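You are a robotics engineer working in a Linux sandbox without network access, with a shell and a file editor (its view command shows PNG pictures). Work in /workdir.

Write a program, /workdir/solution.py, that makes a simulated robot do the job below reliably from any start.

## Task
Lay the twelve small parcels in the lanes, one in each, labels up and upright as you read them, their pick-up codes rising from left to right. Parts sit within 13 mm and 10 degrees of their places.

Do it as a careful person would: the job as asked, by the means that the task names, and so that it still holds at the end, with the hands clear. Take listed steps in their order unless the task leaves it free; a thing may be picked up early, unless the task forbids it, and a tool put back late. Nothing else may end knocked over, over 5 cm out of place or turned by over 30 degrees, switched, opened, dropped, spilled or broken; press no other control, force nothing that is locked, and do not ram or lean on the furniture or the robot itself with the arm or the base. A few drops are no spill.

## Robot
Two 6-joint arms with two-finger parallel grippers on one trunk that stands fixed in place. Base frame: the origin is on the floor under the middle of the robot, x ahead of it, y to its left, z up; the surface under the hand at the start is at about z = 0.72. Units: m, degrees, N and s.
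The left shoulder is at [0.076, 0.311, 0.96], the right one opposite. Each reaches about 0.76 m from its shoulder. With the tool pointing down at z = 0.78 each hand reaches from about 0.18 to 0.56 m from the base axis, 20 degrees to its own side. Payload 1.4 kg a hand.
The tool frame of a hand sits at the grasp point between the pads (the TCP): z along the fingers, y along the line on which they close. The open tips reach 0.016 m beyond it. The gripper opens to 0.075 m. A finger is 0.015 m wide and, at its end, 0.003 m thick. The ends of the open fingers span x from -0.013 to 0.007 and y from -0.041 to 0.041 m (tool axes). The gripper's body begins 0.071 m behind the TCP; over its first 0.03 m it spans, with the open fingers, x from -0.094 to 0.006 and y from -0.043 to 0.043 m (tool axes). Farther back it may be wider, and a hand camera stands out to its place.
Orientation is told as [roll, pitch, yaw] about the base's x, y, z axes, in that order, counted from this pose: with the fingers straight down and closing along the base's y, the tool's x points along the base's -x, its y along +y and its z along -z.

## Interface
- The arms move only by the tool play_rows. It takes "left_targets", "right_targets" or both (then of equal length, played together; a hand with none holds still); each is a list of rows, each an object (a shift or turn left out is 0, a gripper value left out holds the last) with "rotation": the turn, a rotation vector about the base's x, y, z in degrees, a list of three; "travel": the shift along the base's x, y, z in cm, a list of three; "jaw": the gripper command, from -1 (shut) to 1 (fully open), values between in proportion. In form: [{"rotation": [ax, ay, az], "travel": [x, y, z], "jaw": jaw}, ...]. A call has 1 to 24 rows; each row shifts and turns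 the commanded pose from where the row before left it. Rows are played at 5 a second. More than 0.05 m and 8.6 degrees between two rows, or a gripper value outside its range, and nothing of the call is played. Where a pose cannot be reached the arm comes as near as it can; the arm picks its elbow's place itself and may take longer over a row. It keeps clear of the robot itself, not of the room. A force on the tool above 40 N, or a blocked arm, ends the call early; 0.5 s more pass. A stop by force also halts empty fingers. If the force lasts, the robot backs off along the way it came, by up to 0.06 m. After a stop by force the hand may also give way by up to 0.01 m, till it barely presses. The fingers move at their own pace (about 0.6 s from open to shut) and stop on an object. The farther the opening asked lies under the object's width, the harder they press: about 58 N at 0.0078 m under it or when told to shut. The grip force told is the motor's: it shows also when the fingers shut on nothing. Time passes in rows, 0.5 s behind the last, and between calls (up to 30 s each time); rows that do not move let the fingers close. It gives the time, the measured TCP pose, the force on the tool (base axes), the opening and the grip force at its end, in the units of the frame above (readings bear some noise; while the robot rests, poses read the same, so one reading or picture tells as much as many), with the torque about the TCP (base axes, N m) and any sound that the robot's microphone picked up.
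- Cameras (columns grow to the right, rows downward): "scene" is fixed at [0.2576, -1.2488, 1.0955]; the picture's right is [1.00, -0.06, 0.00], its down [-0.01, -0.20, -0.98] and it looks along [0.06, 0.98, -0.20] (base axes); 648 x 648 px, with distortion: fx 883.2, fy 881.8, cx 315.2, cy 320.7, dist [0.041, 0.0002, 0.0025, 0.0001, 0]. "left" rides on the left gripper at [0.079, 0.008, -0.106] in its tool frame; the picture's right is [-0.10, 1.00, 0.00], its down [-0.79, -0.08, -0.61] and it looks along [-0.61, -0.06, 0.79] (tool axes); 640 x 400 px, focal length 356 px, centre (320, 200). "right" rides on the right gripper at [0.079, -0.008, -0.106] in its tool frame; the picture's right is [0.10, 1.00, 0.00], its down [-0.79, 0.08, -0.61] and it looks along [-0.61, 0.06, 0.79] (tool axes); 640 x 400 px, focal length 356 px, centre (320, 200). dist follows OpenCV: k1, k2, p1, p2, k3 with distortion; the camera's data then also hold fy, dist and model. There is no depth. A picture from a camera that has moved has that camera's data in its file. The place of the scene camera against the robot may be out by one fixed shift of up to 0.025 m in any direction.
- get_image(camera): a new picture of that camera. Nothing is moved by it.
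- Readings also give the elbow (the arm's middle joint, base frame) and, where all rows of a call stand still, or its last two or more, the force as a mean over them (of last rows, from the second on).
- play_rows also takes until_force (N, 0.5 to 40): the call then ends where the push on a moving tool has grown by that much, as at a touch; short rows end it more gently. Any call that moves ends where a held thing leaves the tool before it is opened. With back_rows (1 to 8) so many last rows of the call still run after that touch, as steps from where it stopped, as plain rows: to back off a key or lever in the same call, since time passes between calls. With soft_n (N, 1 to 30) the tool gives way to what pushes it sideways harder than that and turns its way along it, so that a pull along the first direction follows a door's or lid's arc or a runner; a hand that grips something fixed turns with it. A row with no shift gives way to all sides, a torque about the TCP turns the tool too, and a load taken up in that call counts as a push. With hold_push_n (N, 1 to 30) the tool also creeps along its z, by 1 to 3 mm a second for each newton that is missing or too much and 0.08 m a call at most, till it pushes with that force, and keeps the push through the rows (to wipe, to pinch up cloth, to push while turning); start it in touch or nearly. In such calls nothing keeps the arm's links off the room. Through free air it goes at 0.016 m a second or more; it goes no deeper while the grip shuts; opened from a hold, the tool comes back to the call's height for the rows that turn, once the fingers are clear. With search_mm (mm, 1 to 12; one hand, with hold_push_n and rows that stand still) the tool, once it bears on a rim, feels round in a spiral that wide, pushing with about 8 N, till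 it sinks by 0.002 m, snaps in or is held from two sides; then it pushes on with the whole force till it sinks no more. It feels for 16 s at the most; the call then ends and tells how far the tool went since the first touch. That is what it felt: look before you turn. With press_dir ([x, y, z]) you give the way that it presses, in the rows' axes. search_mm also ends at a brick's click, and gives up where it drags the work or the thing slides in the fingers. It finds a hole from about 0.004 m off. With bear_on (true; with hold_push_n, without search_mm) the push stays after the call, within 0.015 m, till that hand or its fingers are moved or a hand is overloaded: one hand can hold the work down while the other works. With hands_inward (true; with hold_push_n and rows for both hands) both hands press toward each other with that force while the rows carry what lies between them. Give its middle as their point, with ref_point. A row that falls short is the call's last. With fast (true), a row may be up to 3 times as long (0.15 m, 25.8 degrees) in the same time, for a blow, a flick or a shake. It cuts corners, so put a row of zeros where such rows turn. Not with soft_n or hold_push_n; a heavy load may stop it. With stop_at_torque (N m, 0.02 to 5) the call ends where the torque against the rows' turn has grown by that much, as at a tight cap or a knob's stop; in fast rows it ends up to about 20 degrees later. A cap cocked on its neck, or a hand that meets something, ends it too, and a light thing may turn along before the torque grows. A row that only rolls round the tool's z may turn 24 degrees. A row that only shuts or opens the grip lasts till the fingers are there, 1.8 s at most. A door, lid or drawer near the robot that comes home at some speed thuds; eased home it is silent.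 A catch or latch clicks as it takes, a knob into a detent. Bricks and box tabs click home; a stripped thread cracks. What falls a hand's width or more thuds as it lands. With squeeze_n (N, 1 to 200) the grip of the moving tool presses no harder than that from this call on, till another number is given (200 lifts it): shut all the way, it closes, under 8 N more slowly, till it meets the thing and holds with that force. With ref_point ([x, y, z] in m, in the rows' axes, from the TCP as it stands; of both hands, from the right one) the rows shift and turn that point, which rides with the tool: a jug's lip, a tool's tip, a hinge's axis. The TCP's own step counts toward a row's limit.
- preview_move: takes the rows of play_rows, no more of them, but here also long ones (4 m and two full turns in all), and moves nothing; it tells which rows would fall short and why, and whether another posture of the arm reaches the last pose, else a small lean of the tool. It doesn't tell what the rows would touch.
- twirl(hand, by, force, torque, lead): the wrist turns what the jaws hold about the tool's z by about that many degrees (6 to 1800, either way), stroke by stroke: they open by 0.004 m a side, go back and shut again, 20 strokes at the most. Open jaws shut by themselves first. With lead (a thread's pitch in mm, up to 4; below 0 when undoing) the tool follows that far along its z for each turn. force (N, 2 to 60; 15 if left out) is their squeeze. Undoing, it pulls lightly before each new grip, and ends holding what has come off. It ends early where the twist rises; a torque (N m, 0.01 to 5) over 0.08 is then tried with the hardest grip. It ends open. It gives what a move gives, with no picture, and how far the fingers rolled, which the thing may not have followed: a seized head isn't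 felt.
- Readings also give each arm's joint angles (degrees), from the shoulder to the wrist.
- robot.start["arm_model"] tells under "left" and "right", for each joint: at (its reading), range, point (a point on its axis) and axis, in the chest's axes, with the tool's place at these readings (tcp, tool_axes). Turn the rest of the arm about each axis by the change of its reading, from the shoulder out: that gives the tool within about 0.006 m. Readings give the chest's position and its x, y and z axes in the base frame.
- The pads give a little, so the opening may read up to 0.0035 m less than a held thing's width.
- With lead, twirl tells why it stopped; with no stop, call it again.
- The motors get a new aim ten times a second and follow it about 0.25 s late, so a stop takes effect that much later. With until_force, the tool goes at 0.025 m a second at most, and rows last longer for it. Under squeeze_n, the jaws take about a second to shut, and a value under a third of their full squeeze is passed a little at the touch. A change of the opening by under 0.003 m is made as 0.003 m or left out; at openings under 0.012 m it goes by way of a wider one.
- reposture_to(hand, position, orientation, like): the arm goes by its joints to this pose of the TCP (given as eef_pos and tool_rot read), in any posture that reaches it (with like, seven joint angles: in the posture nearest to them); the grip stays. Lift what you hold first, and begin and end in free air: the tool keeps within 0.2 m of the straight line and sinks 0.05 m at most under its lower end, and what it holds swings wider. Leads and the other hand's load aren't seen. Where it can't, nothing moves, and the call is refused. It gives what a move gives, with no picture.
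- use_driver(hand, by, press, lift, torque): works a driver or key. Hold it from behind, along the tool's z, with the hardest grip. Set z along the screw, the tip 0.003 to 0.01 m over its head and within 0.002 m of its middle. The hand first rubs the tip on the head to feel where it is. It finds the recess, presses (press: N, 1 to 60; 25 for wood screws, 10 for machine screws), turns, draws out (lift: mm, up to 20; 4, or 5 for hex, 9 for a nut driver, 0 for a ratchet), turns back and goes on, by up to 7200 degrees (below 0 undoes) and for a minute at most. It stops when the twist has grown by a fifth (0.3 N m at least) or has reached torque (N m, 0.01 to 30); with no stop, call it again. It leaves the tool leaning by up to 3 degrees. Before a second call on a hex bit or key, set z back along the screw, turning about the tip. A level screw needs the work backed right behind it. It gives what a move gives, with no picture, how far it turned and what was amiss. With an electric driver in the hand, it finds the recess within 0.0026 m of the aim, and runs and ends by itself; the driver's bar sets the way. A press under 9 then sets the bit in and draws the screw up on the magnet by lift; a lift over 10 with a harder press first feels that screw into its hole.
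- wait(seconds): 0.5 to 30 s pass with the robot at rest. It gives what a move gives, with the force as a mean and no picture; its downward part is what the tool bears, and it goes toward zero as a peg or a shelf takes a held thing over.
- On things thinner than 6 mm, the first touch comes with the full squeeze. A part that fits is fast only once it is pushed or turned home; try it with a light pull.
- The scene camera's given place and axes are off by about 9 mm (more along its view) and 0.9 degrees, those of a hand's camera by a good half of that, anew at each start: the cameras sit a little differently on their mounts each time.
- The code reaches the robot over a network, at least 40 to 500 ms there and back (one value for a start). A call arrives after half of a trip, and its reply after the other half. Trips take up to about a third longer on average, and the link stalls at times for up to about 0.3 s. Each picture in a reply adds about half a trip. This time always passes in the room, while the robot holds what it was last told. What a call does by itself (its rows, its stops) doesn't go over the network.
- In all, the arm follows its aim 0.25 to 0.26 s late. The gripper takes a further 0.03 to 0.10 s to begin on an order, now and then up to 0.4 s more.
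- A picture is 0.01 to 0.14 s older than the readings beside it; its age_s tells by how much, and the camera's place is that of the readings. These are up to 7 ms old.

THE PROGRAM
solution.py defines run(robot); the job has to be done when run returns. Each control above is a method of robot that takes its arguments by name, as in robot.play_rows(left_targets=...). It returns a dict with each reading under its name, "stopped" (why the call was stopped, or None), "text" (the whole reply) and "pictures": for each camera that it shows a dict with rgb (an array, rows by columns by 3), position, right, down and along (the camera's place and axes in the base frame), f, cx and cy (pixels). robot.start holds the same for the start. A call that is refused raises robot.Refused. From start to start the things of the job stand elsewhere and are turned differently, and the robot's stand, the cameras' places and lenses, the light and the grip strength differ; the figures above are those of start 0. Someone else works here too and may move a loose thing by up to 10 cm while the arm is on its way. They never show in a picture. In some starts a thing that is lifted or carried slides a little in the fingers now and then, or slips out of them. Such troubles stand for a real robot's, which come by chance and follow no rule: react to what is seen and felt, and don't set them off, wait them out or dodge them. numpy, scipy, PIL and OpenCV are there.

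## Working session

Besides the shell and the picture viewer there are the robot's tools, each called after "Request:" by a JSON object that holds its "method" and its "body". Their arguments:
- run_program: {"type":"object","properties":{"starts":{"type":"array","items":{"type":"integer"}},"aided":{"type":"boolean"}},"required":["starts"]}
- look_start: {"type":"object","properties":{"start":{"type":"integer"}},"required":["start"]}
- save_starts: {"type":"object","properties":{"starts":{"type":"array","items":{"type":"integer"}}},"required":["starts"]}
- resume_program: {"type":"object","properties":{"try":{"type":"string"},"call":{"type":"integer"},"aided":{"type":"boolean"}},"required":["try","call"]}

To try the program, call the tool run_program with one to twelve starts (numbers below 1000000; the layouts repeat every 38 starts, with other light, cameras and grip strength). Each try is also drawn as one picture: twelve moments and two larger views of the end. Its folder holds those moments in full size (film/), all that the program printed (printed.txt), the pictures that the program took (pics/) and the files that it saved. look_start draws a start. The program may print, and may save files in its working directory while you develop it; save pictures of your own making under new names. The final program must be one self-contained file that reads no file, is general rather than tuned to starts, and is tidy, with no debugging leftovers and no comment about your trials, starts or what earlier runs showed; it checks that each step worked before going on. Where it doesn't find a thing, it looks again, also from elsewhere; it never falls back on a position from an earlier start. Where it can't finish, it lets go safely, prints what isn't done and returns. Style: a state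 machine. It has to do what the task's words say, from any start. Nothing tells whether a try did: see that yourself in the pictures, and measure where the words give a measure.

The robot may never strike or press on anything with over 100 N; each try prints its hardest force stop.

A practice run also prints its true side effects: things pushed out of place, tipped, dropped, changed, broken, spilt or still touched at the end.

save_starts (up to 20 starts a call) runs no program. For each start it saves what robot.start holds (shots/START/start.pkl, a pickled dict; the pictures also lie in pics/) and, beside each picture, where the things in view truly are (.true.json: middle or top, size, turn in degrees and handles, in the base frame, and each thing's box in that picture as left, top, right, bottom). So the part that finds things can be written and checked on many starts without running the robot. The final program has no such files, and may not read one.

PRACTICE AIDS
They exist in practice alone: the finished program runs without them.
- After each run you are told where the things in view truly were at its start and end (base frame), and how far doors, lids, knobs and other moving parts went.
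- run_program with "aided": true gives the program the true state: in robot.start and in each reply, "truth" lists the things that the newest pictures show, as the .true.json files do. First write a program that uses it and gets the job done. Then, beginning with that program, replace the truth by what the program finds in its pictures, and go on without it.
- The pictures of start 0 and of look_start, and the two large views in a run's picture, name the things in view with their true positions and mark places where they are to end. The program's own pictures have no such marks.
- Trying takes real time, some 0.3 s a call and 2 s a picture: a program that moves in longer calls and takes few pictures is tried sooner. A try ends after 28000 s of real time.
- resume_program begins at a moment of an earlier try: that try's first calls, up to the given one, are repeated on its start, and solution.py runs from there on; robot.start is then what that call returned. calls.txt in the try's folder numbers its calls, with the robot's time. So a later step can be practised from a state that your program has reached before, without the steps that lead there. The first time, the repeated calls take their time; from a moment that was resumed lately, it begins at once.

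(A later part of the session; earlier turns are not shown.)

```bash
mkdir -p /workdir/dev; cd /workdir/dev; cat > kin0.py <<'EOF'
import numpy as np, pickle
from scipy.spatial.transform import Rotation as Rot
d=pickle.load(open('../shots/0/start.pkl','rb'))
def rot(ax,deg): return Rot.from_rotvec(np.radians(deg)*np.array(ax,float)/np.linalg.norm(ax)).as_matrix()
for s in (0,5,9,22):
  d=pickle.load(open(f'../shots/{s}/start.pkl','rb'))
  for h in ('left','right'):
    m=d['arm_model'][h]
    # turn to canonical: j1=0,j2=0,j4=90,j5=90,j6=90,j7=0
    tgt=[0,0,0,90,90,90,0]
    R=np.eye(3);p=np.zeros(3);pts=[];axs=[]
    for i in range(7):
        if i==2: continue
        a=np.array(m['axis'][i]);c=np.array(m['point'][i])
        pts.append(R@c+p);axs.append(R@a)
        Ri=rot(a,tgt[i]-m['at'][i]); p=p+R@(c-Ri@c);R=R@Ri
    print(s,h,np.round(pts,4).tolist(),np.round(axs,3).tolist() if s==0 else '',np.round(R@m['tcp']+p,4),np.round(R@np.array(m['tool_axes']).T,3).tolist() if s==0 else '')
    pic=d['pictures'][h]
    Rt=Rot.from_euler('xyz',d[h+'_tool_rot'],degrees=True).as_matrix()@np.diag([-1,1,-1])
    print('   cam',np.round(Rt.T@(pic['position']-d[h+'_eef_pos']),4),np.round(Rt.T@pic['along'],3),np.round(Rt.T@pic['right'],3))
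EOF
python3 kin0.py; python3 - <<'EOF'
import numpy as np,pickle
from scipy.spatial.transform import Rotation as Rot
o=[]
for s in list(range(39))+[45]:
  d=pickle.load(open(f'/workdir/shots/{s}/start.pkl','rb'))
  for h in ('left','right'):
    pic=d['pictures'][h]
    Rt=Rot.from_euler('xyz',d[h+'_tool_rot'],degrees=True).as_matrix()@np.diag([-1,1,-1])
    v=np.r_[Rt.T@(pic['position']-d[h+'_eef_pos']),Rt.T@pic['along'],Rt.T@pic['right']]
    if h=='right': v*=[1,-1,1,1,-1,1,-1,1,-1]
    o.append(v)
o=np.array(o);np.set_printoptions(precision=4,suppress=True);print(o.mean(0),o.std(0),o.min(0),o.max(0),sep='\n')
EOF
```

```text
0 left [[0.06, 0.3, -0.0409], [0.08, 0.2999, 0.0], [0.08, 0.3, 0.264], [0.325, 0.3, 0.3241], [0.3645, 0.3, 0.25], [0.325, 0.3, 0.2148]] [[0.0, 0.0, -1.0], [-0.0, 1.0, 0.0], [-0.0, 1.0, 0.0], [-0.0, 1.0, 0.0], [1.0, -0.0, 0.0], [-0.0, -0.0, 1.0]] [0.281  0.3    0.0837] [[-1.0, 0.0, 0.0], [0.0, 1.0, 0.0], [-0.0, 0.0, -1.0]]
   cam [ 0.0801  0.0084 -0.1069] [-0.609 -0.059  0.791] [-0.097  0.995 -0.001]
0 right [[0.06, -0.3, -0.0409], [0.08, -0.3, 0.0], [0.08, -0.2999, 0.264], [0.325, -0.2999, 0.324], [0.3645, -0.3, 0.25], [0.3251, -0.3, 0.2147]] [[0.0, 0.0, 1.0], [0.0, 1.0, 0.0], [0.0, 1.0, 0.0], [0.0, 1.0, 0.0], [-1.0, 0.0, -0.0], [0.0, 0.0, -1.0]] [ 0.281  -0.3     0.0837] [[-1.0, -0.0, 0.0], [-0.0, 1.0, 0.0], [0.0, 0.0, -1.0]]
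   cam [ 0.0785 -0.0081 -0.1073] [-0.609  0.06   0.791] [ 0.097  0.995 -0.001]
5 left [[0.06, 0.3, -0.0409], [0.08, 0.3, 0.0], [0.08, 0.3, 0.264], [0.325, 0.3, 0.3241], [0.3645, 0.3, 0.25], [0.325, 0.3, 0.2148]]  [0.2811 0.3    0.0837] 
   cam [ 0.079   0.0068 -0.1065] [-0.609 -0.06   0.791] [-0.098  0.995 -0.   ]
5 right [[0.06, -0.3, -0.0409], [0.08, -0.3, 0.0], [0.08, -0.3, 0.264], [0.325, -0.2999, 0.3241], [0.3645, -0.3, 0.25], [0.325, -0.3, 0.2148]]  [ 0.281  -0.3     0.0837] 
   cam [ 0.0804 -0.0073 -0.107 ] [-0.609  0.059  0.791] [ 0.097  0.995 -0.   ]
9 left [[0.06, 0.3, -0.0409], [0.08, 0.3, 0.0], [0.08, 0.2999, 0.264], [0.325, 0.3, 0.324], [0.3645, 0.3, 0.2499], [0.325, 0.3, 0.2147]]  [0.281  0.3    0.0837] 
   cam [ 0.0796  0.0082 -0.1063] [-0.61  -0.061  0.79 ] [-0.097  0.995  0.002]
9 right [[0.06, -0.3, -0.0409], [0.08, -0.3, -0.0], [0.08, -0.3, 0.264], [0.325, -0.3, 0.324], [0.3645, -0.3, 0.25], [0.325, -0.3, 0.2147]]  [ 0.281  -0.3001  0.0837] 
   cam [ 0.0794 -0.0084 -0.1067] [-0.61   0.059  0.79 ] [0.098 0.995 0.001]
22 left [[0.06, 0.3, -0.0409], [0.08, 0.2999, 0.0], [0.08, 0.3, 0.2639], [0.325, 0.3, 0.324], [0.3645, 0.3, 0.25], [0.3251, 0.3, 0.2147]]  [0.281  0.3    0.0837] 
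   cam [ 0.0796  0.007  -0.1065] [-0.61  -0.059  0.79 ] [-0.096  0.995 -0.001]
22 right [[0.06, -0.3, -0.0409], [0.08, -0.2999, 0.0], [0.08, -0.3, 0.264], [0.325, -0.3, 0.3239], [0.3645, -0.3, 0.25], [0.325, -0.3, 0.2146]]  [ 0.281  -0.3     0.0837] 
   cam [ 0.0796 -0.0068 -0.1071] [-0.61   0.061  0.79 ] [ 0.098  0.995 -0.001]
[ 0.0795  0.0078 -0.1067 -0.609  -0.0598  0.7909 -0.0975  0.9952  0.0002]
[0.0006 0.0006 0.0003 0.0007 0.0011 0.0006 0.0012 0.0001 0.001 ]
[ 0.0784  0.0068 -0.1074 -0.611  -0.0617  0.7892 -0.1006  0.995  -0.0023]
[ 0.0805  0.0088 -0.1056 -0.6067 -0.057   0.7926 -0.094   0.9956  0.0025]
```

```bash
cd /workdir; sed -n 3p runs/004_start7/printed.txt | cut -c1-700; cat > dev/base.py <<'EOF'
import numpy as np, pickle, time
from scipy.spatial.transform import Rotation as Rot
SIDE={'left':1,'right':-1}
def rx(a): a=np.radians(a);c,s=np.cos(a),np.sin(a);return np.array([[1,0,0],[0,c,-s],[0,s,c]])
def ry(a): a=np.radians(a);c,s=np.cos(a),np.sin(a);return np.array([[c,0,s],[0,1,0],[-s,0,c]])
def rz(a): a=np.radians(a);c,s=np.cos(a),np.sin(a);return np.array([[c,-s,0],[s,c,0],[0,0,1]])
def rpy(r): return rz(r[2])@ry(r[1])@rx(r[0])
LO=np.array([-148,-88,2,-88,-88,-118.]);HI=np.array([148,118,175,88,88,118.])
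def canon(h,j):
    j=np.array(j,float)
    if h=='left': return np.array([-j[0],j[1],j[3],j[4],j[5]-90,j[6]])
    return np.array([j[0],j[1],j[3],j[4],90-j[5],-j[6]])
def fk(h,q,frames=False):
    R=rz(q[0]);p=np.array([0.06,0.3*SIDE[h],0.96]);F=[(p,R[:,2])]
    p=p+R@[0.02,0,0];F.append((p,R[:,1]));R=R@ry(q[1])
    p=p+R@[0,0,0.264];F.append((p,R[:,1]));R=R@ry(q[2]-90)
    p=p+R@[0.245,0,0.06];F.append((p,R[:,1]));R=R@ry(q[3]-90)
    p=p+R@[0,0,-0.074];F.append((p,R[:,0]));R=R@rx(q[4]);F.append((p,R[:,2]));R=R@rz(q[5])
    p=p+R@[-0.044,0,-0.1663]
    return (p,R,F) if frames else (p,R)
L1=0.264;L2=np.hypot(.245,.06);A2=np.degrees(np.arctan2(.06,.245))
def ik(h,p,R):
    w=p+R@[0.044,0,0.1663]-[0.06,0.3*SIDE[h],0.96]
    q1=np.degrees(np.arctan2(w[1],w[0]));M=rz(-q1)@R
    q5=np.degrees(np.arcsin(np.clip(-M[1,2],-1,1)));s=np.degrees(np.arctan2(M[0,2],M[2,2]));q6=np.degrees(np.arctan2(M[1,0],M[1,1]))
    r=np.hypot(w[0],w[1])-0.02+0.074*np.sin(np.radians(s));z=w[2]+0.074*np.cos(np.radians(s))
    d=np.hypot(r,z);c=(d*d-L1*L1-L2*L2)/(2*L1*L2)
    if abs(c)>1: return None
    e=np.arccos(c);q2=np.degrees(np.arctan2(r,z)-np.arctan2(L2*np.sin(e),L1+L2*c));q3=np.degrees(e)+A2
    return np.array([q1,q2,q3,s+180-q2-q3,q5,q6])
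def margin(h,p,R):
    q=ik(h,np.array(p,float),R)
    if q is None: return -99
    return min((q-LO).min(),(HI-q).min(),q[2]-A2-10)
class Bot:
    def __init__(s,robot):
        s.r=robot;s.last=robot.start;s.cmd={h:s.pose(h) for h in SIDE};s.log=[]
    def pose(s,h): return np.array(s.last[h+'_eef_pos']),rpy(s.last[h+'_tool_rot'])
    def rows(s,h,way):
        p,R=s.cmd[h];out=[]
        for p1,R1 in way:
            p1=np.array(p1,float);dv=Rot.from_matrix(R1@R.T).as_rotvec(degrees=True);dp=p1-p
            n=max(1,int(np.ceil(max(np.linalg.norm(dp)/0.035,np.linalg.norm(dv)/8.))))
            out+=[{'travel':(dp/n*100).tolist(),'rotation':(dv/n).tolist()} for _ in range(n)]
            p,R=p1,R1
        s.cmd[h]=(p,R);return out
    def move(s,jaw=None,**kw):
        ways={h:kw.pop(h) for h in list(SIDE) if h in kw}
        rows={h:s.rows(h,w) for h,w in ways.items()};n=max(len(r) for r in rows.values())
        for h,r in rows.items():
            r+=[{'travel':[0,0,0]} for _ in range(n-len(r))]
            if jaw is not None: r[0]['jaw']=jaw
        for i in range(0,n,24):
            s.last=s.r.play_rows(**{h+'_targets':r[i:i+24] for h,r in rows.items()},**kw)
            if s.last['stopped']:
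                print('STOP',s.last['stopped'])
                for h in ways: s.cmd[h]=s.pose(h)
                break
        return s.last
    def jaw(s,h,v,**kw):
        s.last=s.r.play_rows(**{h+'_targets':[{'jaw':v}]},**kw);return s.last
    def shot(s,h,cam=None,tag=''):
        r=s.r.get_image(camera=cam or h)
        e=dict(h=h,cam=cam or h,tag=tag,pic=r['pictures'][cam or h],truth=r.get('truth'),read={k:v for k,v in s.last.items() if k not in('pictures','truth','text','arm_model')},cmd=dict(s.cmd))
        s.log.append(e);return e
    def save(s): pickle.dump(s.log,open('log.pkl','wb'))
if __name__=='__main__':
    q=canon('right',[19.3,-7.4,0.0,115.4,45.4,80.7,-18.4]);p,R=fk('right',q);print(p,Rot.from_matrix(R).as_euler('xyz',degrees=True),ik('right',p,R),q)
    q=canon('left',[-34.6,24.5,0.0,83.1,71.9,90.5,-34.4]);p,R=fk('left',q);print(p,Rot.from_matrix(R).as_euler('xyz',degrees=True),ik('left',p,R),q)
    print('least outward pitch for TCP at z=.755 / .80, left arm')
    for z in (.755,.82):
      for x in (.22,.3,.4,.47,.52,.57,.60,.62,.65):
        row=[]
        for y in np.arange(.6,-.21,-.05):
            ok=[pt for pt in range(0,61,2) if margin('left',[x,y,z],ry(-pt))>3]
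            row.append('%3d'%ok[0] if ok else '  -')
        print(x,' '.join(row))
      print('    ',' '.join('%3d'%round(y*100) for y in np.arange(.6,-.21,-.05)))
EOF
python3 dev/base.py
```

```text
[{'name': 'small parcel', 'centre': [0.356, -0.138, 0.737], 'size': [0.053, 0.122, 0.033], 'yaw': 67.0, 'tilt': 0, 'foot_top_z': [0.72, 0.753]}, {'name': 'small parcel', 'centre': [0.57, -0.13, 0.75], 'size': [0.05, 0.116, 0.036], 'yaw': -90.0, 'tilt': 0, 'foot_top_z': [0.732, 0.768]}, {'name': 'small parcel', 'centre': [0.403, 0.142, 0.734], 'size': [0.056, 0.124, 0.029], 'yaw': -87.0, 'tilt': 0, 'foot_top_z': [0.72, 0.749]}, {'name': 'small parcel', 'centre': [0.365, -0.351, 0.741], 'size': [0.052, 0.119, 0.042], 'yaw': 57.0, 'tilt': 0, 'foot_top_z': [0.72, 0.762]}, {'name': 'small parcel', 'centre': [0.358, 0.233, 0.735], 'size': [0.052, 0.114, 0.03], 'yaw': 101.0, 'tilt': 180, 'foot_top_
[ 0.34618641 -0.18582609  0.96954361] [ -0.27422611 -28.06537746  39.97153344] [ 19.3  -7.4 115.4  45.4   9.3  18.4] [ 19.3  -7.4 115.4  45.4   9.3  18.4]
[0.33064321 0.51866593 0.94295618] [ 0.69503456 -0.13008246  0.20139269] [ 34.6  24.5  83.1  71.9   0.5 -34.4] [ 34.6  24.5  83.1  71.9   0.5 -34.4]
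least outward pitch for TCP at z=.755 / .80, left arm
0.22   0   0   0   0   0   0   0   0   0   0   0   0   0   0   0   0   6
0.3   0   0   0   0   0   0   0   0   0   0   0   0   0   0   0   2  24
0.4   0   0   0   0   0   0   0   0   0   0   0   0   0   0  10  24  44
0.47   4   0   0   0   0   0   0   0   0   0   0   0   4  14  26  40  60
0.52  16  10   4   0   0   0   0   0   0   0   4  10  16  26  36  50   -
0.57  28  20  16  12   8   6   6   6   8  12  16  20  28  36  48   -   -
0.6  34  28  22  18  16  14  14  14  16  18  22  28  34  44  56   -   -
0.62  40  32  28  24  20  18  18  18  20  24  28  32  40  50   -   -   -
0.65  48  40  34  30  28  26  26  26  28  30  34  40  48  58   -   -   -
      60  55  50  45  40  35  30  25  20  15  10   5   0  -5 -10 -15 -20
0.22   0   0   0   0   0   0   0   0   0   0   0   0   0   0   0   0  14
0.3   0   0   0   0   0   0   0   0   0   0   0   0   0   0   0   6  30
0.4   0   0   0   0   0   0   0   0   0   0   0   0   0   0  12  28  48
0.47   8   0   0   0   0   0   0   0   0   0   0   0   8  16  28  42  60
0.52  18  12   6   2   0   0   0   0   0   2   6  12  18  28  38  52   -
0.57  30  24  18  14  10  10   8  10  10  14  18  24  30  38  50   -   -
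0.6  36  30  24  20  18  16  16  16  18  20  24  30  36  46  56   -   -
0.62  42  34  30  26  22  20  20  20  22  26  30  34  42  50   -   -   -
0.65  48  42  36  32  30  28  28  28  30  32  36  42  48  58   -   -   -
      60  55  50  45  40  35  30  25  20  15  10   5   0  -5 -10 -15 -20
```

```bash
cd /workdir; cat > solution.py <<'EOF'
import sys; sys.path.insert(0,'/workdir/dev')
from base import *
def run(robot):
    b=Bot(robot); rng=np.random.default_rng(1)
    X=max(t['centre'][0] for t in robot.start['truth'] if t['name']=='small parcel')
    b.shot('left',tag='start'); b.shot('right',tag='start')
    home={h:([0.3,0.3*SIDE[h],0.98],np.eye(3)) for h in SIDE}
    b.move(left=[home['left']],right=[home['right']])
    for v in (0.4,-1,1):
        b.move(left=[home['left']],right=[home['right']],jaw=v); b.last=robot.wait(seconds=0.5)
        for h in SIDE: b.shot(h,tag='jaw%g'%v)
    for k in range(26):
        tg={}
        for h in SIDE:
            while True:
                p=np.array([rng.uniform(X-0.3,X-0.05),SIDE[h]*rng.uniform(0.14,0.42),rng.uniform(0.83,1.0)])
                R=rz(rng.choice([0,0,1])*rng.uniform(-60,60))@ry(rng.uniform(-25,25))
                if (p+R@[0.15,0,0.166])[0]>X+0.08 or abs((p+R@[0.15,0,0.166])[1])<0.08 or abs((p+R@[-0.11,0,0.12])[1])<0.06: continue
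                p0,R0=b.cmd[h]; dv=Rot.from_matrix(R@R0.T).as_rotvec()
                if all(margin(h,p0+(p-p0)*t,Rot.from_rotvec(dv*t).as_matrix()@R0)>4 for t in np.linspace(0.1,1,10)): break
            tg[h]=[(p,R),(p,R)]
        b.move(**tg)
        for h in SIDE: b.shot(h)
    b.save()
EOF
```

```text
(no output)
```

Request:
{"method": "run_program", "body": {"starts": [7,24,9], "aided": true}}

```text
start 7: the program ran to its end; ended at 101 s after 93 calls; force stops 0; side effects: none; picture: runs/005_start7/film.png
truly, at the start (base frame, m): small parcel middle [0.356, -0.138, 0.737], turned 67.0 degrees; small parcel middle [0.57, -0.13, 0.75], turned -90.0 degrees; small parcel middle [0.403, 0.142, 0.734], turned -87.0 degrees; small parcel middle [0.365, -0.351, 0.741], turned 57.0 degrees; small parcel middle [0.358, 0.233, 0.735], turned 101.0 degrees; small parcel middle [0.387, 0.439, 0.738], turned 51.0 degrees; small parcel middle [0.57, 0.372, 0.747], turned -92.0 degrees; small parcel middle [0.394, -0.028, 0.741], turned 89.0 degrees; small parcel middle [0.391, 0.324, 0.739], turned 92.0 degrees; small parcel middle [0.57, 0.086, 0.746], turned -90.0 degrees; small parcel middle [0.388, -0.238, 0.737], turned 96.0 degrees; small parcel middle [0.37, 0.059, 0.739], turned -99.0 degrees
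truly, at the end (base frame, m): small parcel middle [0.356, -0.138, 0.737], turned 67.0 degrees; small parcel middle [0.57, -0.13, 0.75], turned -90.0 degrees; small parcel middle [0.403, 0.142, 0.734], turned -87.0 degrees; small parcel middle [0.365, -0.351, 0.741], turned 57.0 degrees; small parcel middle [0.358, 0.233, 0.735], turned 101.0 degrees; small parcel middle [0.387, 0.439, 0.738], turned 51.0 degrees; small parcel middle [0.57, 0.372, 0.747], turned -92.0 degrees; small parcel middle [0.394, -0.028, 0.741], turned 89.0 degrees; small parcel middle [0.391, 0.324, 0.739], turned 92.0 degrees; small parcel middle [0.57, 0.086, 0.746], turned -90.0 degrees; small parcel middle [0.388, -0.238, 0.737], turned 96.0 degrees; small parcel middle [0.37, 0.059, 0.739], turned -99.0 degrees

start 24: the program ran to its end; ended at 105 s after 93 calls; force stops 0; side effects: none; picture: runs/005_start24/film.png
truly, at the start (base frame, m): small parcel middle [0.319, -0.183, 0.737], turned -95.0 degrees; small parcel middle [0.47, -0.18, 0.75], turned -90.0 degrees; small parcel middle [0.274, 0.114, 0.734], turned 90.0 degrees; small parcel middle [0.247, -0.398, 0.741], turned -11.0 degrees; small parcel middle [0.271, 0.208, 0.735], turned 79.0 degrees; small parcel middle [0.245, 0.452, 0.738], turned 160.0 degrees; small parcel middle [0.47, 0.324, 0.747], turned -90.0 degrees; small parcel middle [0.277, -0.105, 0.741], turned 87.0 degrees; small parcel middle [0.266, 0.315, 0.739], turned -70.0 degrees; small parcel middle [0.47, 0.036, 0.746], turned -90.0 degrees; small parcel middle [0.266, -0.289, 0.737], turned 93.0 degrees; small parcel middle [0.254, 0.007, 0.739], turned -83.0 degrees
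truly, at the end (base frame, m): small parcel middle [0.319, -0.183, 0.737], turned -95.0 degrees; small parcel middle [0.47, -0.18, 0.75], turned -90.0 degrees; small parcel middle [0.274, 0.114, 0.734], turned 90.0 degrees; small parcel middle [0.247, -0.398, 0.741], turned -11.0 degrees; small parcel middle [0.271, 0.208, 0.735], turned 79.0 degrees; small parcel middle [0.245, 0.452, 0.738], turned 160.0 degrees; small parcel middle [0.47, 0.324, 0.747], turned -90.0 degrees; small parcel middle [0.277, -0.105, 0.741], turned 87.0 degrees; small parcel middle [0.266, 0.315, 0.739], turned -70.0 degrees; small parcel middle [0.47, 0.036, 0.746], turned -90.0 degrees; small parcel middle [0.266, -0.289, 0.737], turned 93.0 degrees; small parcel middle [0.254, 0.007, 0.739], turned -83.0 degrees
truly, parts that move: door lever turns from 0 (shut) to 40 (open) degrees: -0 at the start, -0 to -0 on the way, -0 at the end

start 9: the program ran to its end; ended at 88 s after 93 calls; force stops 0; side effects: none; picture: runs/005_start9/film.png
truly, at the start (base frame, m): small parcel middle [0.424, -0.192, 0.737], turned -96.0 degrees; small parcel middle [0.62, -0.18, 0.75], turned -90.0 degrees; small parcel middle [0.471, 0.074, 0.734], turned -68.0 degrees; small parcel middle [0.415, -0.446, 0.741], turned -149.0 degrees; small parcel middle [0.407, 0.184, 0.735], turned 78.0 degrees; small parcel middle [0.432, 0.437, 0.738], turned 5.0 degrees; small parcel middle [0.62, 0.324, 0.747], turned -90.0 degrees; small parcel middle [0.422, -0.116, 0.741], turned 88.0 degrees; small parcel middle [0.444, 0.273, 0.739], turned -90.0 degrees; small parcel middle [0.62, 0.036, 0.746], turned -90.0 degrees; small parcel middle [0.402, -0.301, 0.737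], turned 91.0 degrees; small parcel middle [0.403, -0.042, 0.739], turned -86.0 degrees; door lever middle [0.239, 0.822, 1.021], turned to -0.0 degrees (shut 0.0, open 40.0)
truly, at the end (base frame, m): small parcel middle [0.424, -0.192, 0.737], turned -96.0 degrees; small parcel middle [0.62, -0.18, 0.75], turned -90.0 degrees; small parcel middle [0.471, 0.074, 0.734], turned -68.0 degrees; small parcel middle [0.415, -0.446, 0.741], turned -149.0 degrees; small parcel middle [0.407, 0.184, 0.735], turned 78.0 degrees; small parcel middle [0.432, 0.437, 0.738], turned 5.0 degrees; small parcel middle [0.62, 0.324, 0.747], turned -90.0 degrees; small parcel middle [0.422, -0.116, 0.741], turned 88.0 degrees; small parcel middle [0.444, 0.273, 0.739], turned -90.0 degrees; small parcel middle [0.62, 0.036, 0.746], turned -90.0 degrees; small parcel middle [0.402, -0.301, 0.737], turned 91.0 degrees; small parcel middle [0.403, -0.042, 0.739], turned -86.0 degrees
truly, parts that move: door lever turns from 0 (shut) to 40 (open) degrees: -0 at the start, -0 to -0 on the way, -0 at the end
```

```bash
cd /workdir; cat > dev/truecam.py <<'EOF'
from base import *
from scipy.optimize import least_squares
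import itertools
def camR(pic): return np.array([pic['right'],pic['down'],pic['along']]).T
def corners(t):
    s=np.array(t['size'])/2
    return np.array(t['centre'])+(np.array(list(itertools.product((-1,1),repeat=3)))*s)@rz(t['yaw']).T
def proj(P,c,R,f=356.2):
    v=(P-c)@R; return v[...,:2]/v[...,2:]*f+[320,200]
def solve(e):
    pic=e['pic'];c0=pic['position'];R0=camR(pic)
    T=[t for t in e['truth'] if 'box' in t and 'size' in t]
    if not T: return None
    P=np.array([corners(t) for t in T]);B=np.array([t['box'] for t in T],float)
    ok=(B>[1,1,-9,-9])&(B<[999,999,638,398])
    ok&=ok.all(1)[:,None]
    if ok.sum()<12: return None
    def res(x):
        u=proj(P,c0+x[:3],Rot.from_rotvec(x[3:]).as_matrix()@R0)
        return (np.c_[u.min(1),u.max(1)]-B)[ok]
    r=least_squares(res,np.zeros(6),loss='soft_l1')
    return r.x,np.sqrt(np.mean(r.fun**2)),ok.sum()
if __name__=='__main__':
    import sys
    np.set_printoptions(precision=1,suppress=True,linewidth=200)
    L=pickle.load(open(sys.argv[1],'rb'))
    for h in SIDE:
        for e in L:
            if e['h']!=h: continue
            r=solve(e)
            if r: print(h,canon(h,e['read'][h+'_joint angles']),r[0][:3]*1000,np.degrees(r[0][3:]),'%.1f'%r[1],r[2])
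EOF
cd dev; python3 truecam.py ../runs/005_start7/log.pkl | head -40; cd ..; python3 -c "
import pickle,cv2,numpy as np
L=pickle.load(open('runs/005_start7/log.pkl','rb'))
ims=[e['pic']['rgb'][::-1,::-1,::-1] for e in L if e['h']=='right'][1:13]
cv2.imwrite('tmp/a.png',np.vstack([np.hstack(ims[i:i+3]) for i in range(0,12,3)]))
"
```

```text
(no output)
```

View /workdir/tmp/a.png

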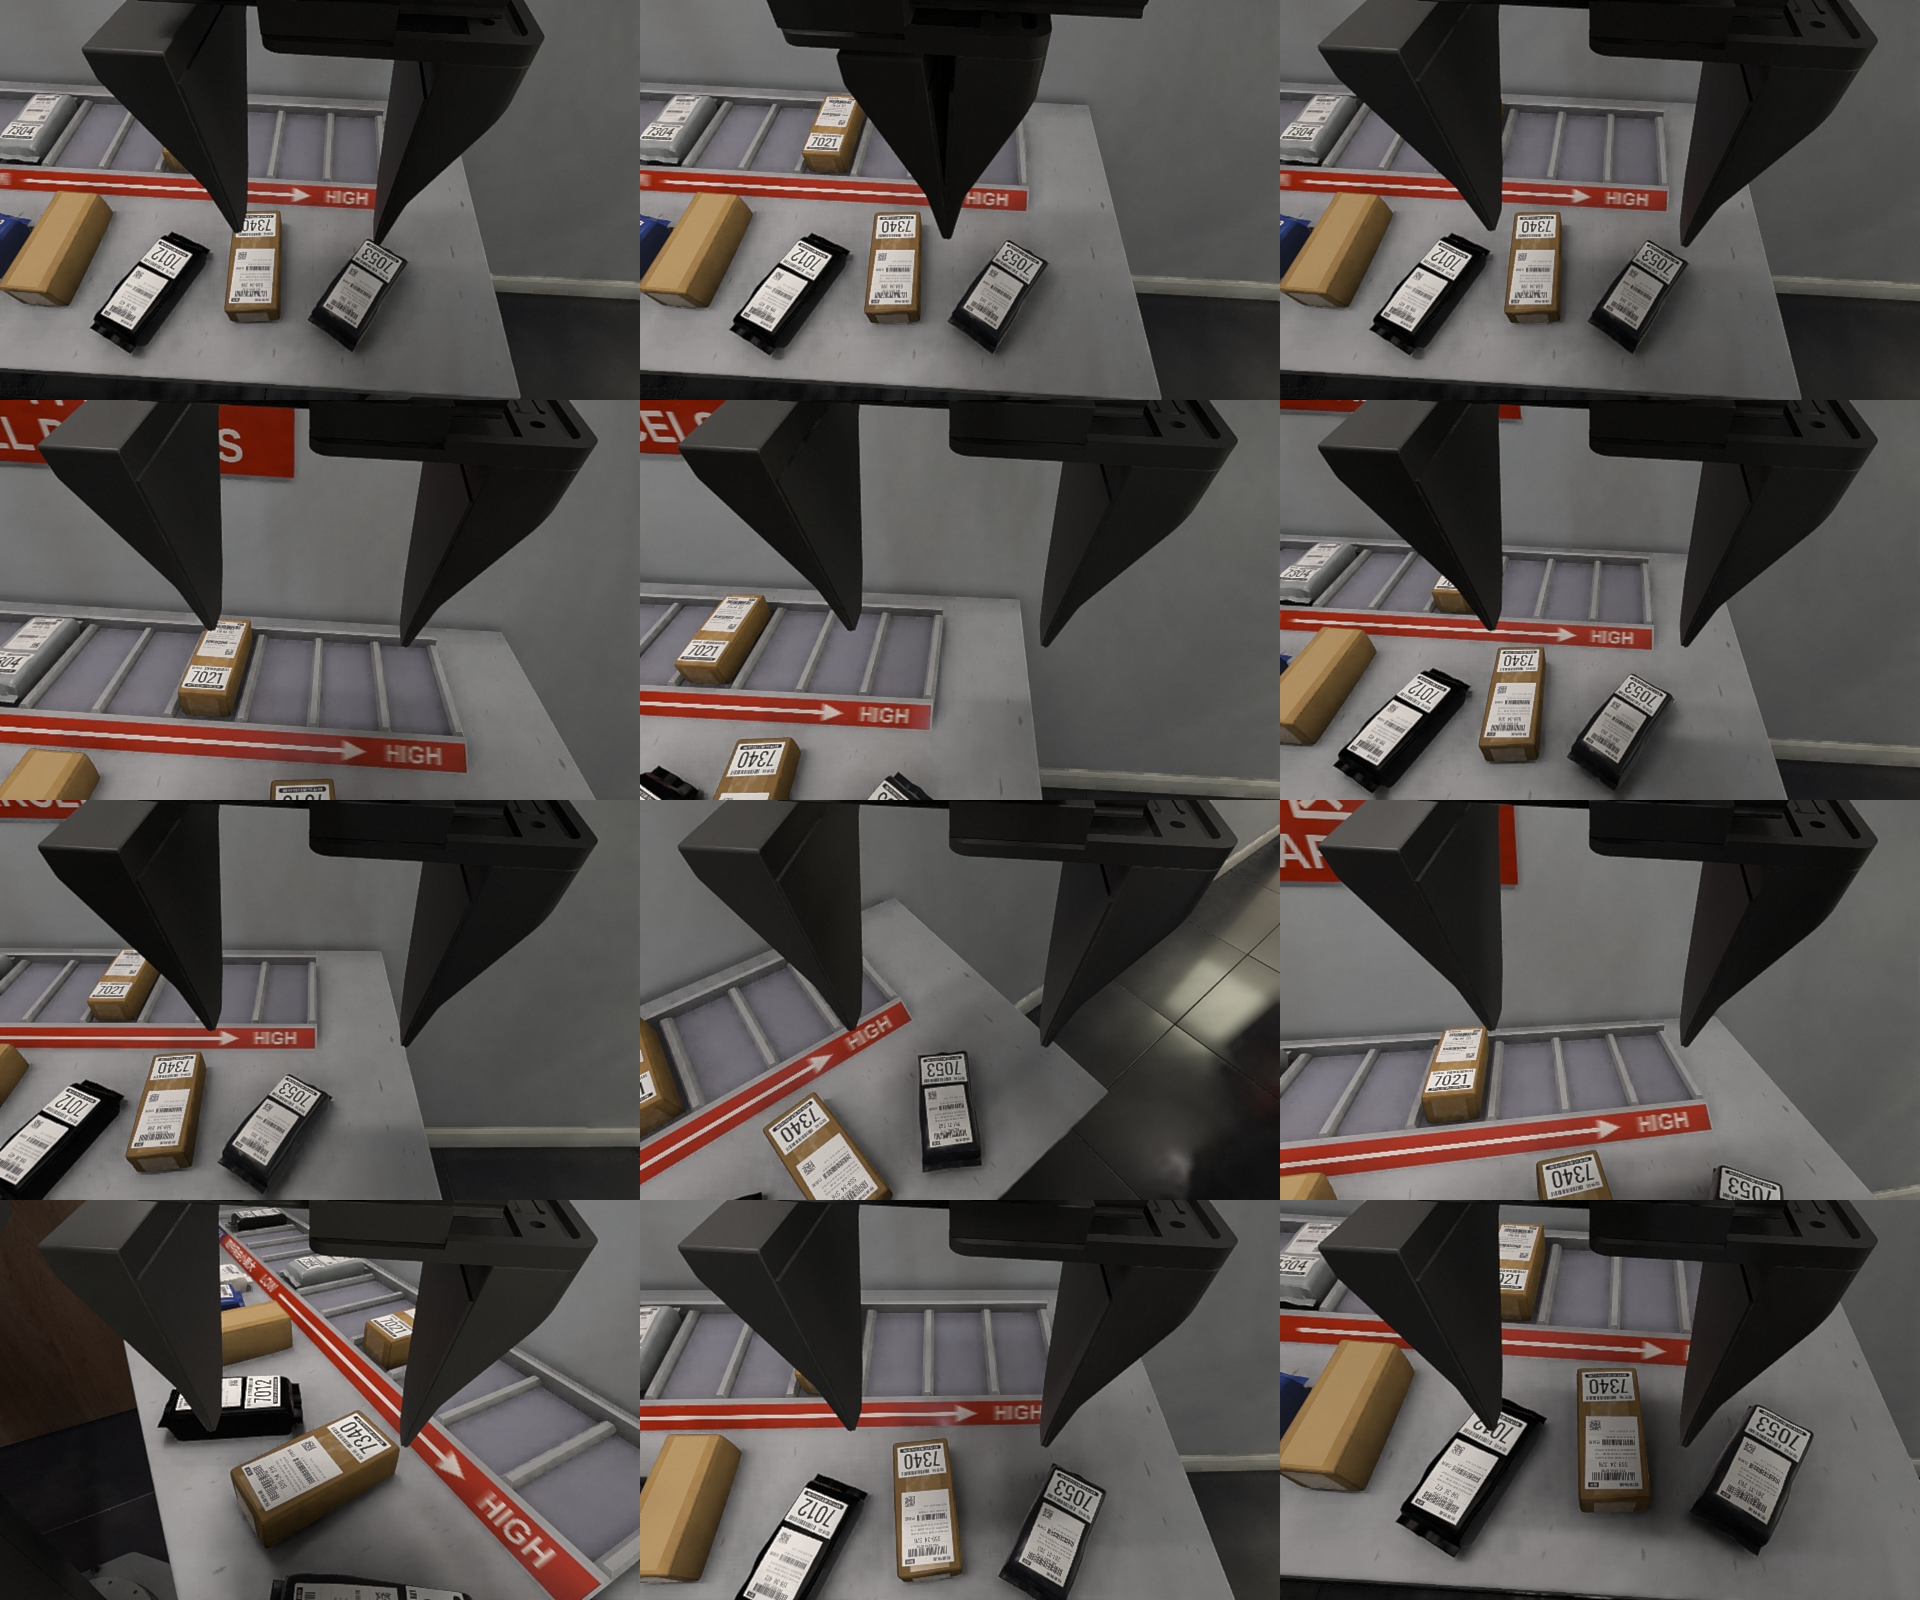

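```bash
cd /workdir/dev; python3 - <<'EOF'
from truecam import *
import json
np.set_printoptions(precision=1,suppress=True,linewidth=200)
for s in (7,9,24,26,27,28,35,45):
    d=pickle.load(open(f'../shots/{s}/start.pkl','rb'))
    for h in SIDE:
        r=solve(dict(pic=d['pictures'][h],truth=json.load(open(f'../shots/{s}/pics/000_{h}.true.json'))['things']))
        if r: print(s,h,r[0][:3]*1000,np.degrees(r[0][3:]),'%.1f'%r[1],r[2])
EOF
cat > sfm.py <<'EOF'
from truecam import *
import cv2,sys
from scipy.sparse import lil_matrix
from scipy.sparse.csgraph import connected_components
def finger_mask(ims):
    g=np.array([cv2.cvtColor(i,cv2.COLOR_RGB2GRAY) for i in ims]).astype(np.float32)
    m=(np.percentile(g,85,axis=0)<70).astype(np.uint8); m[330:]=1
    return cv2.dilate(m,np.ones((13,13),np.uint8))
def tracks(L):
    sift=cv2.SIFT_create(contrastThreshold=0.015); K=[];D=[];P=[]
    masks={h:finger_mask([e['pic']['rgb'] for e in L if e['h']==h]) for h in SIDE}
    for e in L:
        # features on a top view, for likeness between views
        pic=e['pic'];c=pic['position'];R=camR(pic);s=0.0006
        ctr=c+R[:,2]*(0.745-c[2])/R[2,2]; ctr=c+(ctr-c)*0.7
        o=np.array([ctr[0]+0.3,ctr[1]+0.35,0.745]);A=np.array([[0,-s,0],[-s,0,0],o-c]).T
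        H=np.array([[356.2,0,320],[0,356.2,200],[0,0,1]])@R.T@A
        g=cv2.cvtColor(pic['rgb'],cv2.COLOR_RGB2GRAY)
        top=cv2.warpPerspective(g,H,(1160,900),flags=cv2.INTER_CUBIC|cv2.WARP_INVERSE_MAP)
        m=cv2.erode(cv2.warpPerspective(1-masks[e['h']],H,(1160,900),flags=cv2.INTER_NEAREST|cv2.WARP_INVERSE_MAP),np.ones((9,9)))
        k,d=sift.detectAndCompute(top,m); t=np.array([x.pt for x in k]); 
        K.append(cv2.perspectiveTransform(t[None],H)[0]);D.append(d);P.append(o+t@A[:,:2].T)
    off=np.cumsum([0]+[len(k) for k in K]);E=[]
    bf=cv2.BFMatcher()
    for i in range(len(L)):
        for j in range(i):
            if np.linalg.norm(P[i].mean(0)-P[j].mean(0))>0.35: continue
            ms=[a for a,b_ in bf.knnMatch(D[i],D[j],k=2) if a.distance<0.75*b_.distance and np.linalg.norm(P[i][a.queryIdx]-P[j][a.trainIdx])<0.045]
            if len(ms)<15: continue
            a=np.array([m.queryIdx for m in ms]);b=np.array([m.trainIdx for m in ms])
            F,inl=cv2.findEssentialMat(K[i][a],K[j][b],np.array([[356.2,0,320],[0,356.2,200],[0,0,1]]),cv2.RANSAC,0.999,0.8)
            inl=inl.ravel()>0
            if inl.sum()>=12: E+=list(zip(a[inl]+off[i],b[inl]+off[j]))
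    E=np.array(E);from scipy.sparse import coo_matrix
    n,lab=connected_components(coo_matrix((np.ones(len(E)),E.T),shape=(off[-1],)*2),directed=False)
    img=np.repeat(np.arange(len(L)),np.diff(off));uv=np.vstack(K);P=np.vstack(P)
    cnt=np.bincount(lab);good=[t for t in np.where(cnt>=4)[0] if len(set(img[lab==t]))>=0.9*cnt[t]]
    idx=np.where(np.isin(lab,good))[0];u,pt=np.unique(lab[idx],return_inverse=True)
    X=np.array([P[idx][pt==t].mean(0) for t in range(len(u))])
    return img[idx],pt,uv[idx],X
def ba(L,img,pt,uv,X,iters=25):
    C0=np.array([e['pic']['position'] for e in L]);R0=np.array([camR(e['pic']) for e in L]);n=len(L)
    C=C0.copy();R=R0.copy();X=X.copy();intr=np.zeros(8);hand=np.array([e['h']=='right' for e in L])*1
    for it in range(iters):
        v=np.einsum('ni,nij->nj',X[pt]-C[img],R[img]);xn=v[:,:2]/v[:,2:];r2=(xn**2).sum(1,keepdims=True)
        I=intr.reshape(2,4)[hand[img]]
        r=xn*356.2*(1+I[:,:1]+I[:,1:2]*r2)+[320,200]+I[:,2:]*100-uv
        sc=max(0.6,20*0.6**it);w=1/(1+(r**2).sum(1)/sc**2)/0.4**2
        Jv=np.zeros((len(v),2,3));Jv[:,0,0]=Jv[:,1,1]=1;Jv[:,:,2]=-xn;Jv*=356.2/v[:,2,None,None]
        JX=Jv@R[img].transpose(0,2,1);d=X[pt]-C[img]
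        Jc=np.concatenate([-JX,np.cross(JX,d[:,None,:])],2)
        Ji=np.zeros((len(v),2,4));Ji[:,:,0]=xn*356.2;Ji[:,:,1]=xn*356.2*r2;Ji[:,0,2]=Ji[:,1,3]=100
        from scipy.sparse import csr_matrix,diags
        from scipy.sparse.linalg import spsolve
        cols=np.c_[img[:,None]*6+np.arange(6),6*n+hand[img][:,None]*4+np.arange(4),6*n+8+pt[:,None]*3+np.arange(3)]
        J=np.concatenate([Jc,Ji,JX],2)
        Js=csr_matrix((J.ravel(),(np.repeat(np.arange(2*len(v)),13),np.repeat(cols,2,0).ravel())),shape=(2*len(v),6*n+8+3*len(X)))
        W=diags(np.repeat(w,2))
        pw=np.r_[np.tile([1/0.01**2]*3+[1/0.06**2]*3,n),np.full(8,1/(0.05 if it>12 else 1e-5)**2),np.full(3*len(X),1/0.1**2)]
        pe=np.r_[np.c_[C-C0,Rot.from_matrix(R@R0.transpose(0,2,1)).as_rotvec()].ravel(),intr,np.zeros(3*len(X))]
        dx=-spsolve((Js.T@W@Js+diags(pw)).tocsc(),Js.T@(W@r.ravel())+pw*pe)
        dc=dx[:6*n].reshape(n,6);C+=dc[:,:3];R=Rot.from_rotvec(dc[:,3:]).as_matrix()@R;intr+=dx[6*n:6*n+8];X+=dx[6*n+8:].reshape(-1,3)
    e=np.linalg.norm(r,axis=1);print('median err',np.median(e),'inl',(e<1.2).mean(),len(e),'intr',np.round(intr,4))
    return C,R,X,np.bincount(img[e<1.2],minlength=n),e
if __name__=='__main__':
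  for run in sys.argv[1:]:
    L=pickle.load(open(run+'/log.pkl','rb'));L=[e for e in L if e['tag'] in('','start','jaw1')]
    T=tracks(L);C,R,X,cnt,err=ba(L,*T)
    pickle.dump((L,T,C,R,X,cnt,err),open(run+'/sfm.pkl','wb'))
EOF
time python3 sfm.py ../runs/005_start7 ../runs/005_start24 ../runs/005_start9
```

```text
7 left [-16.4   5.8  -4.6] [ 2.4 -2.3 -4.3] 9.1 24
7 right [ 1.9 -7.6  6.8] [-1.4  1.3 -2.2] 4.5 16
9 left [-146.3 -139.6  -58.6] [ 16.5 -24.3  16.1] 15.6 12
9 right [-13.    2.1   1.8] [-1.7 -4.5  3.3] 7.5 32
26 left [-12.1   0.3  -6. ] [-1.  -1.6  3.3] 13.0 32
26 right [  1.8 -12.3  11. ] [-2.1  2.5  2.7] 5.6 24
27 left [-27.9  -9.2 -20.9] [ 2.1 -5.4  3.8] 7.4 16
35 left [-67.7 -15.8 -53.2] [  3.5 -10.1   0.3] 20.8 12
45 left [-17.    7.5  -6.9] [ 1.5 -2.5 -4.6] 8.5 28
45 right [11.8  3.2 12.5] [-1.7  1.5 -2.7] 16.3 28
median err 0.17357546090448597 inl 0.9703461734260987 23572 intr [ 0.0006 -0.0001 -0.0059 -0.0013 -0.0011  0.0003 -0.0027 -0.009 ]
median err 0.175399252929499 inl 0.9692036720751495 18736 intr [ 0.0006  0.0003 -0.004  -0.0059  0.0016  0.0002 -0.0064  0.0003]
median err 0.17990400450144162 inl 0.9678382282137699 20770 intr [ 0.001   0.0003 -0.0046 -0.0022  0.0001 -0.0002 -0.0074 -0.0042]
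real	2m8.326s
user	2m42.447s
sys	0m6.884s
```

```bash
cd /workdir/dev; cat > errmodel.py <<'EOF'
from truecam import *
import sys
np.set_printoptions(precision=2,suppress=True,linewidth=220)
def hand_cam(h):
    s=SIDE[h];al=np.array([0.609,-0.0598*s,-0.7909]);r=np.array([0.0975*s,0.9952,0]);al/=np.linalg.norm(al);r-=al*(r@al);r/=np.linalg.norm(r)
    return np.array([-0.0795,0.0078*s,0.1067]),np.array([r,np.cross(al,r),al]).T
def getq(e):
    h=e['h'];c,Rc=hand_cam(h);R=camR(e['pic'])@Rc.T;R=Rot.from_matrix(R).as_matrix();return ik(h,e['pic']['position']-R@c,R)
def torque(h,q):
    p,R,F=fk(h,q,True)
    ms=[(1.2,(F[1][0]+F[2][0])/2,2),(1.0,(F[2][0]+F[3][0])/2,3),(0.4,F[3][0],4),(0.35,F[4][0],5),(0.75,p+R@[0.04,0,0.1],6)]
    return np.array([sum((np.cross(c-F[i][0],[0,0,-9.81*m])@F[i][1] for m,c,k in ms if k>i),0.0) for i in range(6)])
def fit(run,terms,show=False):
    L,T,C,R,X,cnt,err=pickle.load(open(run+'/sfm.pkl','rb'))
    use=[i for i in range(len(L)) if cnt[i]>60];Q={i:getq(L[i]) for i in range(len(L))};TQ={i:torque(L[i]['h'],Q[i]) for i in use}
    sg={}
    for i in range(len(L)):
        prev=[j for j in range(i) if L[j]['h']==L[i]['h']]
        sg[i]=np.sign(Q[i]-Q[prev[-1]]) if prev else np.zeros(6)
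    feats={'off':lambda i:np.ones(6),'tq':lambda i:TQ[i],'dir':lambda i:sg[i],'lin':lambda i:np.radians(Q[i]-[0,20,100,50,0,0]),'sq':lambda i:np.radians(Q[i]-[0,20,100,50,0,0])**2,'stq':lambda i:np.tanh(TQ[i]/0.1)}
    n=6+6*len(terms)
    def res(x):
        out=[];G=Rot.from_rotvec(x[3:6]).as_matrix()
        for i in use:
            h=L[i]['h'];y=x[7+n*(h=='right'):][:n];q=Q[i]+sum(y[6+6*k:12+6*k]*feats[t](i) for k,t in enumerate(terms))
            p,Rh=fk(h,q);c,Rc=hand_cam(h);c=p+Rh@(c+y[:3]/1000);Rc=Rh@Rot.from_rotvec(y[3:6],degrees=True).as_matrix()@Rc
            ct=G@(C[i]-[.4,0,.75])*(1+x[6])+[.4,0,.75]+x[:3]
            out.append(np.r_[(ct-c)*1000,Rot.from_matrix(G@R[i]@Rc.T).as_rotvec(degrees=True)*4])
        return np.r_[np.ravel(out),x[7:]*0.15]
    r=least_squares(res,np.zeros(7+2*n),loss='soft_l1',x_scale='jac');e=r.fun[:6*len(use)].reshape(-1,6)/[1,1,1,4,4,4]
    print(run[-8:],terms,len(use),'rms',np.sqrt((e**2).mean(0)),'med',np.median(abs(e),0))
    if show:
        print(' gauge',r.x[:3]*1000,np.degrees(r.x[3:6]),r.x[6]*100)
        for k,h in enumerate(SIDE): print(' ',h,*r.x[7+n*k:][:n].reshape(-1,6))
    return r,e,use,Q,L
if __name__=='__main__':
  for run in ('../runs/005_start7','../runs/005_start24','../runs/005_start9'):
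    fit(run,[]);fit(run,['off'],1);fit(run,['off','tq'],1);fit(run,['off','tq','dir'],1);fit(run,['off','tq','dir','lin'],0);fit(run,['off','tq','dir','lin','sq','stq'],0)
EOF
time python3 errmodel.py
```

```text
5_start7 [] 55 rms [3.21 2.63 2.18 0.73 0.6  0.23] med [1.53 1.31 1.46 0.44 0.33 0.17]
5_start7 ['off'] 55 rms [1.87 1.39 1.58 0.12 0.36 0.28] med [1.24 0.82 1.07 0.06 0.26 0.16]
 gauge [-11.59  16.34   0.24] [ 0.73  2.24 -0.58] 0.32711211385874334
  left [ 3.14  0.46  6.55 -0.5   0.24 -1.36] [ 2.05  0.93 -0.69  2.27  1.25 -2.97]
  right [ 0.38  0.19  2.03 -0.43  0.1  -1.56] [ 2.16  0.49  0.37  1.61  0.6  -1.97]
5_start7 ['off', 'tq'] 55 rms [1.84 1.36 1.51 0.12 0.32 0.29] med [1.19 0.67 1.08 0.06 0.23 0.16]
 gauge [-12.34  15.85   0.56] [ 0.72  2.3  -0.71] 0.3656943764730179
  left [ 2.97  0.52  6.02 -0.59  0.2  -1.3 ] [ 1.94  1.04 -0.46  2.52  1.36 -3.04] [ 0.   -0.01 -0.11  0.54  2.45 -0.01]
  right [-0.32  0.26  0.77 -0.34  0.07 -1.43] [ 2.03  0.44  2.63  2.04  0.51 -2.1 ] [-0.   -0.01 -0.52  1.1   1.75 -0.04]
5_start7 ['off', 'tq', 'dir'] 55 rms [1.8  1.37 1.49 0.11 0.31 0.26] med [1.29 0.69 1.12 0.05 0.23 0.13]
 gauge [-12.44  15.73  -0.03] [ 0.61  2.32 -0.65] 0.37020941718205913
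  left [ 3.24  0.52  5.37 -0.61  0.1  -1.31] [ 2.03  1.09 -0.67  2.5   1.27 -3.07] [ 0.   -0.02 -0.02  0.46  1.7   0.12] [ 0.03  0.13  0.08  0.01 -0.06  0.13]
  right [-0.57  0.29  1.36 -0.38  0.07 -1.37] [ 2.12  0.64  2.59  1.95  0.44 -2.15] [-0.   -0.02 -0.52  1.11  1.72 -0.04] [-0.1  -0.01 -0.03  0.01 -0.01 -0.02]
5_start7 ['off', 'tq', 'dir', 'lin'] 55 rms [0.75 1.32 1.47 0.1  0.29 0.3 ] med [0.54 0.92 0.96 0.06 0.22 0.14]
5_start7 ['off', 'tq', 'dir', 'lin', 'sq', 'stq'] 55 rms [0.64 1.3  1.46 0.1  0.29 0.29] med [0.42 0.71 0.9  0.05 0.19 0.16]
_start24 [] 55 rms [1.07 2.37 1.69 1.17 0.45 0.19] med [0.57 1.69 1.04 0.88 0.22 0.13]
_start24 ['off'] 55 rms [0.78 0.6  0.5  0.11 0.17 0.1 ] med [0.36 0.33 0.35 0.07 0.1  0.08]
 gauge [ -0.08 -10.35  -6.44] [-0.08  0.61 -1.11] 1.9518745711474983
  left [-5.16  0.7   4.82  0.4   0.8  -0.78] [-1.79  0.28 -0.3  -1.61 -0.31 -1.79]
  right [-0.16 -0.28 -3.27 -0.26 -0.1   2.4 ] [-1.71  0.54 -0.23  2.71 -0.42  3.15]
_start24 ['off', 'tq'] 55 rms [0.67 0.55 0.41 0.06 0.08 0.09] med [0.43 0.34 0.3  0.03 0.05 0.08]
 gauge [ -1.38 -11.03  -8.33] [-0.14  0.66 -1.13] 1.8919291029288874
  left [-5.28  0.72  2.17  0.15  0.57 -0.71] [-1.93 -0.09  0.17 -1.47 -0.14 -1.74] [-0.    0.05 -0.07  0.88  1.28  0.36]
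  right [-0.41 -0.36 -5.67 -0.25 -0.1   2.29] [-1.65  0.08 -1.14  2.89 -0.52  3.18] [-0.    0.05  0.18  0.93  1.5   0.28]
_start24 ['off', 'tq', 'dir'] 55 rms [0.63 0.49 0.41 0.06 0.08 0.07] med [0.46 0.3  0.29 0.04 0.06 0.04]
 gauge [ -1.35 -11.02  -8.28] [-0.15  0.67 -1.12] 1.885631193646682
  left [-5.21  0.72  2.22  0.14  0.55 -0.7 ] [-1.93 -0.06  0.17 -1.47 -0.13 -1.75] [-0.    0.05 -0.07  0.89  1.03  0.27] [-0.03 -0.    0.01  0.02 -0.03  0.01]
  right [-0.45 -0.34 -5.42 -0.26 -0.1   2.31] [-1.62  0.12 -0.94  2.88 -0.53  3.17] [-0.    0.05  0.13  0.88  1.56  0.39] [-0.1  -0.    0.04  0.   -0.01 -0.  ]
_start24 ['off', 'tq', 'dir', 'lin'] 55 rms [0.37 0.43 0.29 0.06 0.09 0.08] med [0.2  0.21 0.22 0.04 0.06 0.05]
_start24 ['off', 'tq', 'dir', 'lin', 'sq', 'stq'] 55 rms [0.36 0.38 0.27 0.06 0.08 0.08] med [0.22 0.2  0.2  0.03 0.06 0.04]
5_start9 [] 55 rms [1.06 1.49 1.76 0.47 0.64 0.25] med [0.79 0.65 0.96 0.19 0.3  0.12]
5_start9 ['off'] 55 rms [0.65 0.85 0.9  0.14 0.22 0.18] med [0.46 0.46 0.62 0.08 0.16 0.12]
 gauge [ 7.55 -6.98 -7.17] [-1.02 -0.79  1.  ] -0.305821047671923
  left [ 1.5  -0.61 -6.69  0.36 -0.29  1.69] [ 0.25  0.48  0.92 -1.82 -0.37  3.02]
  right [-0.34 -0.92  3.39  0.2  -0.51  0.25] [ 1.22  0.82  0.14 -1.99 -2.76  2.3 ]
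5_start9 ['off', 'tq'] 55 rms [0.65 0.79 0.84 0.12 0.17 0.18] med [0.4  0.51 0.65 0.07 0.11 0.12]
 gauge [ 6.77 -7.45 -9.37] [-1.06 -0.74  0.98] -0.39014179161433826
  left [ 1.27 -0.67 -9.    0.23 -0.33  1.62] [ 0.18  0.38 -0.23 -1.9  -0.27  3.14] [ 0.    0.01  0.26  0.6   2.2  -0.05]
  right [-0.53 -0.92  1.28  0.19 -0.59  0.25] [ 1.23  0.61 -0.09 -1.98 -2.78  2.27] [ 0.    0.02  0.07  0.52  2.62 -0.03]
5_start9 ['off', 'tq', 'dir'] 55 rms [0.56 0.76 0.8  0.12 0.17 0.15] med [0.37 0.51 0.67 0.07 0.1  0.09]
 gauge [ 6.89 -7.46 -9.27] [-1.05 -0.72  0.97] -0.5296434756753937
  left [ 1.24 -0.69 -9.05  0.26 -0.34  1.62] [ 0.11  0.52 -0.13 -1.89 -0.27  3.2 ] [0.   0.   0.23 0.62 2.21 0.02] [-0.11 -0.05 -0.08 -0.02 -0.02 -0.  ]
  right [-0.58 -0.86  1.73  0.16 -0.59  0.32] [ 1.24  0.88 -0.11 -2.11 -2.74  2.19] [-0.   -0.    0.08  0.51  2.37 -0.01] [-0.07  0.05 -0.01  0.03 -0.04 -0.06]
5_start9 ['off', 'tq', 'dir', 'lin'] 55 rms [0.33 0.68 0.77 0.12 0.17 0.16] med [0.19 0.52 0.55 0.07 0.11 0.1 ]
5_start9 ['off', 'tq', 'dir', 'lin', 'sq', 'stq'] 55 rms [0.34 0.68 0.75 0.11 0.16 0.15] med [0.19 0.45 0.53 0.07 0.09 0.11]
real	2m30.609s
user	2m51.242s
sys	0m0.416s
```

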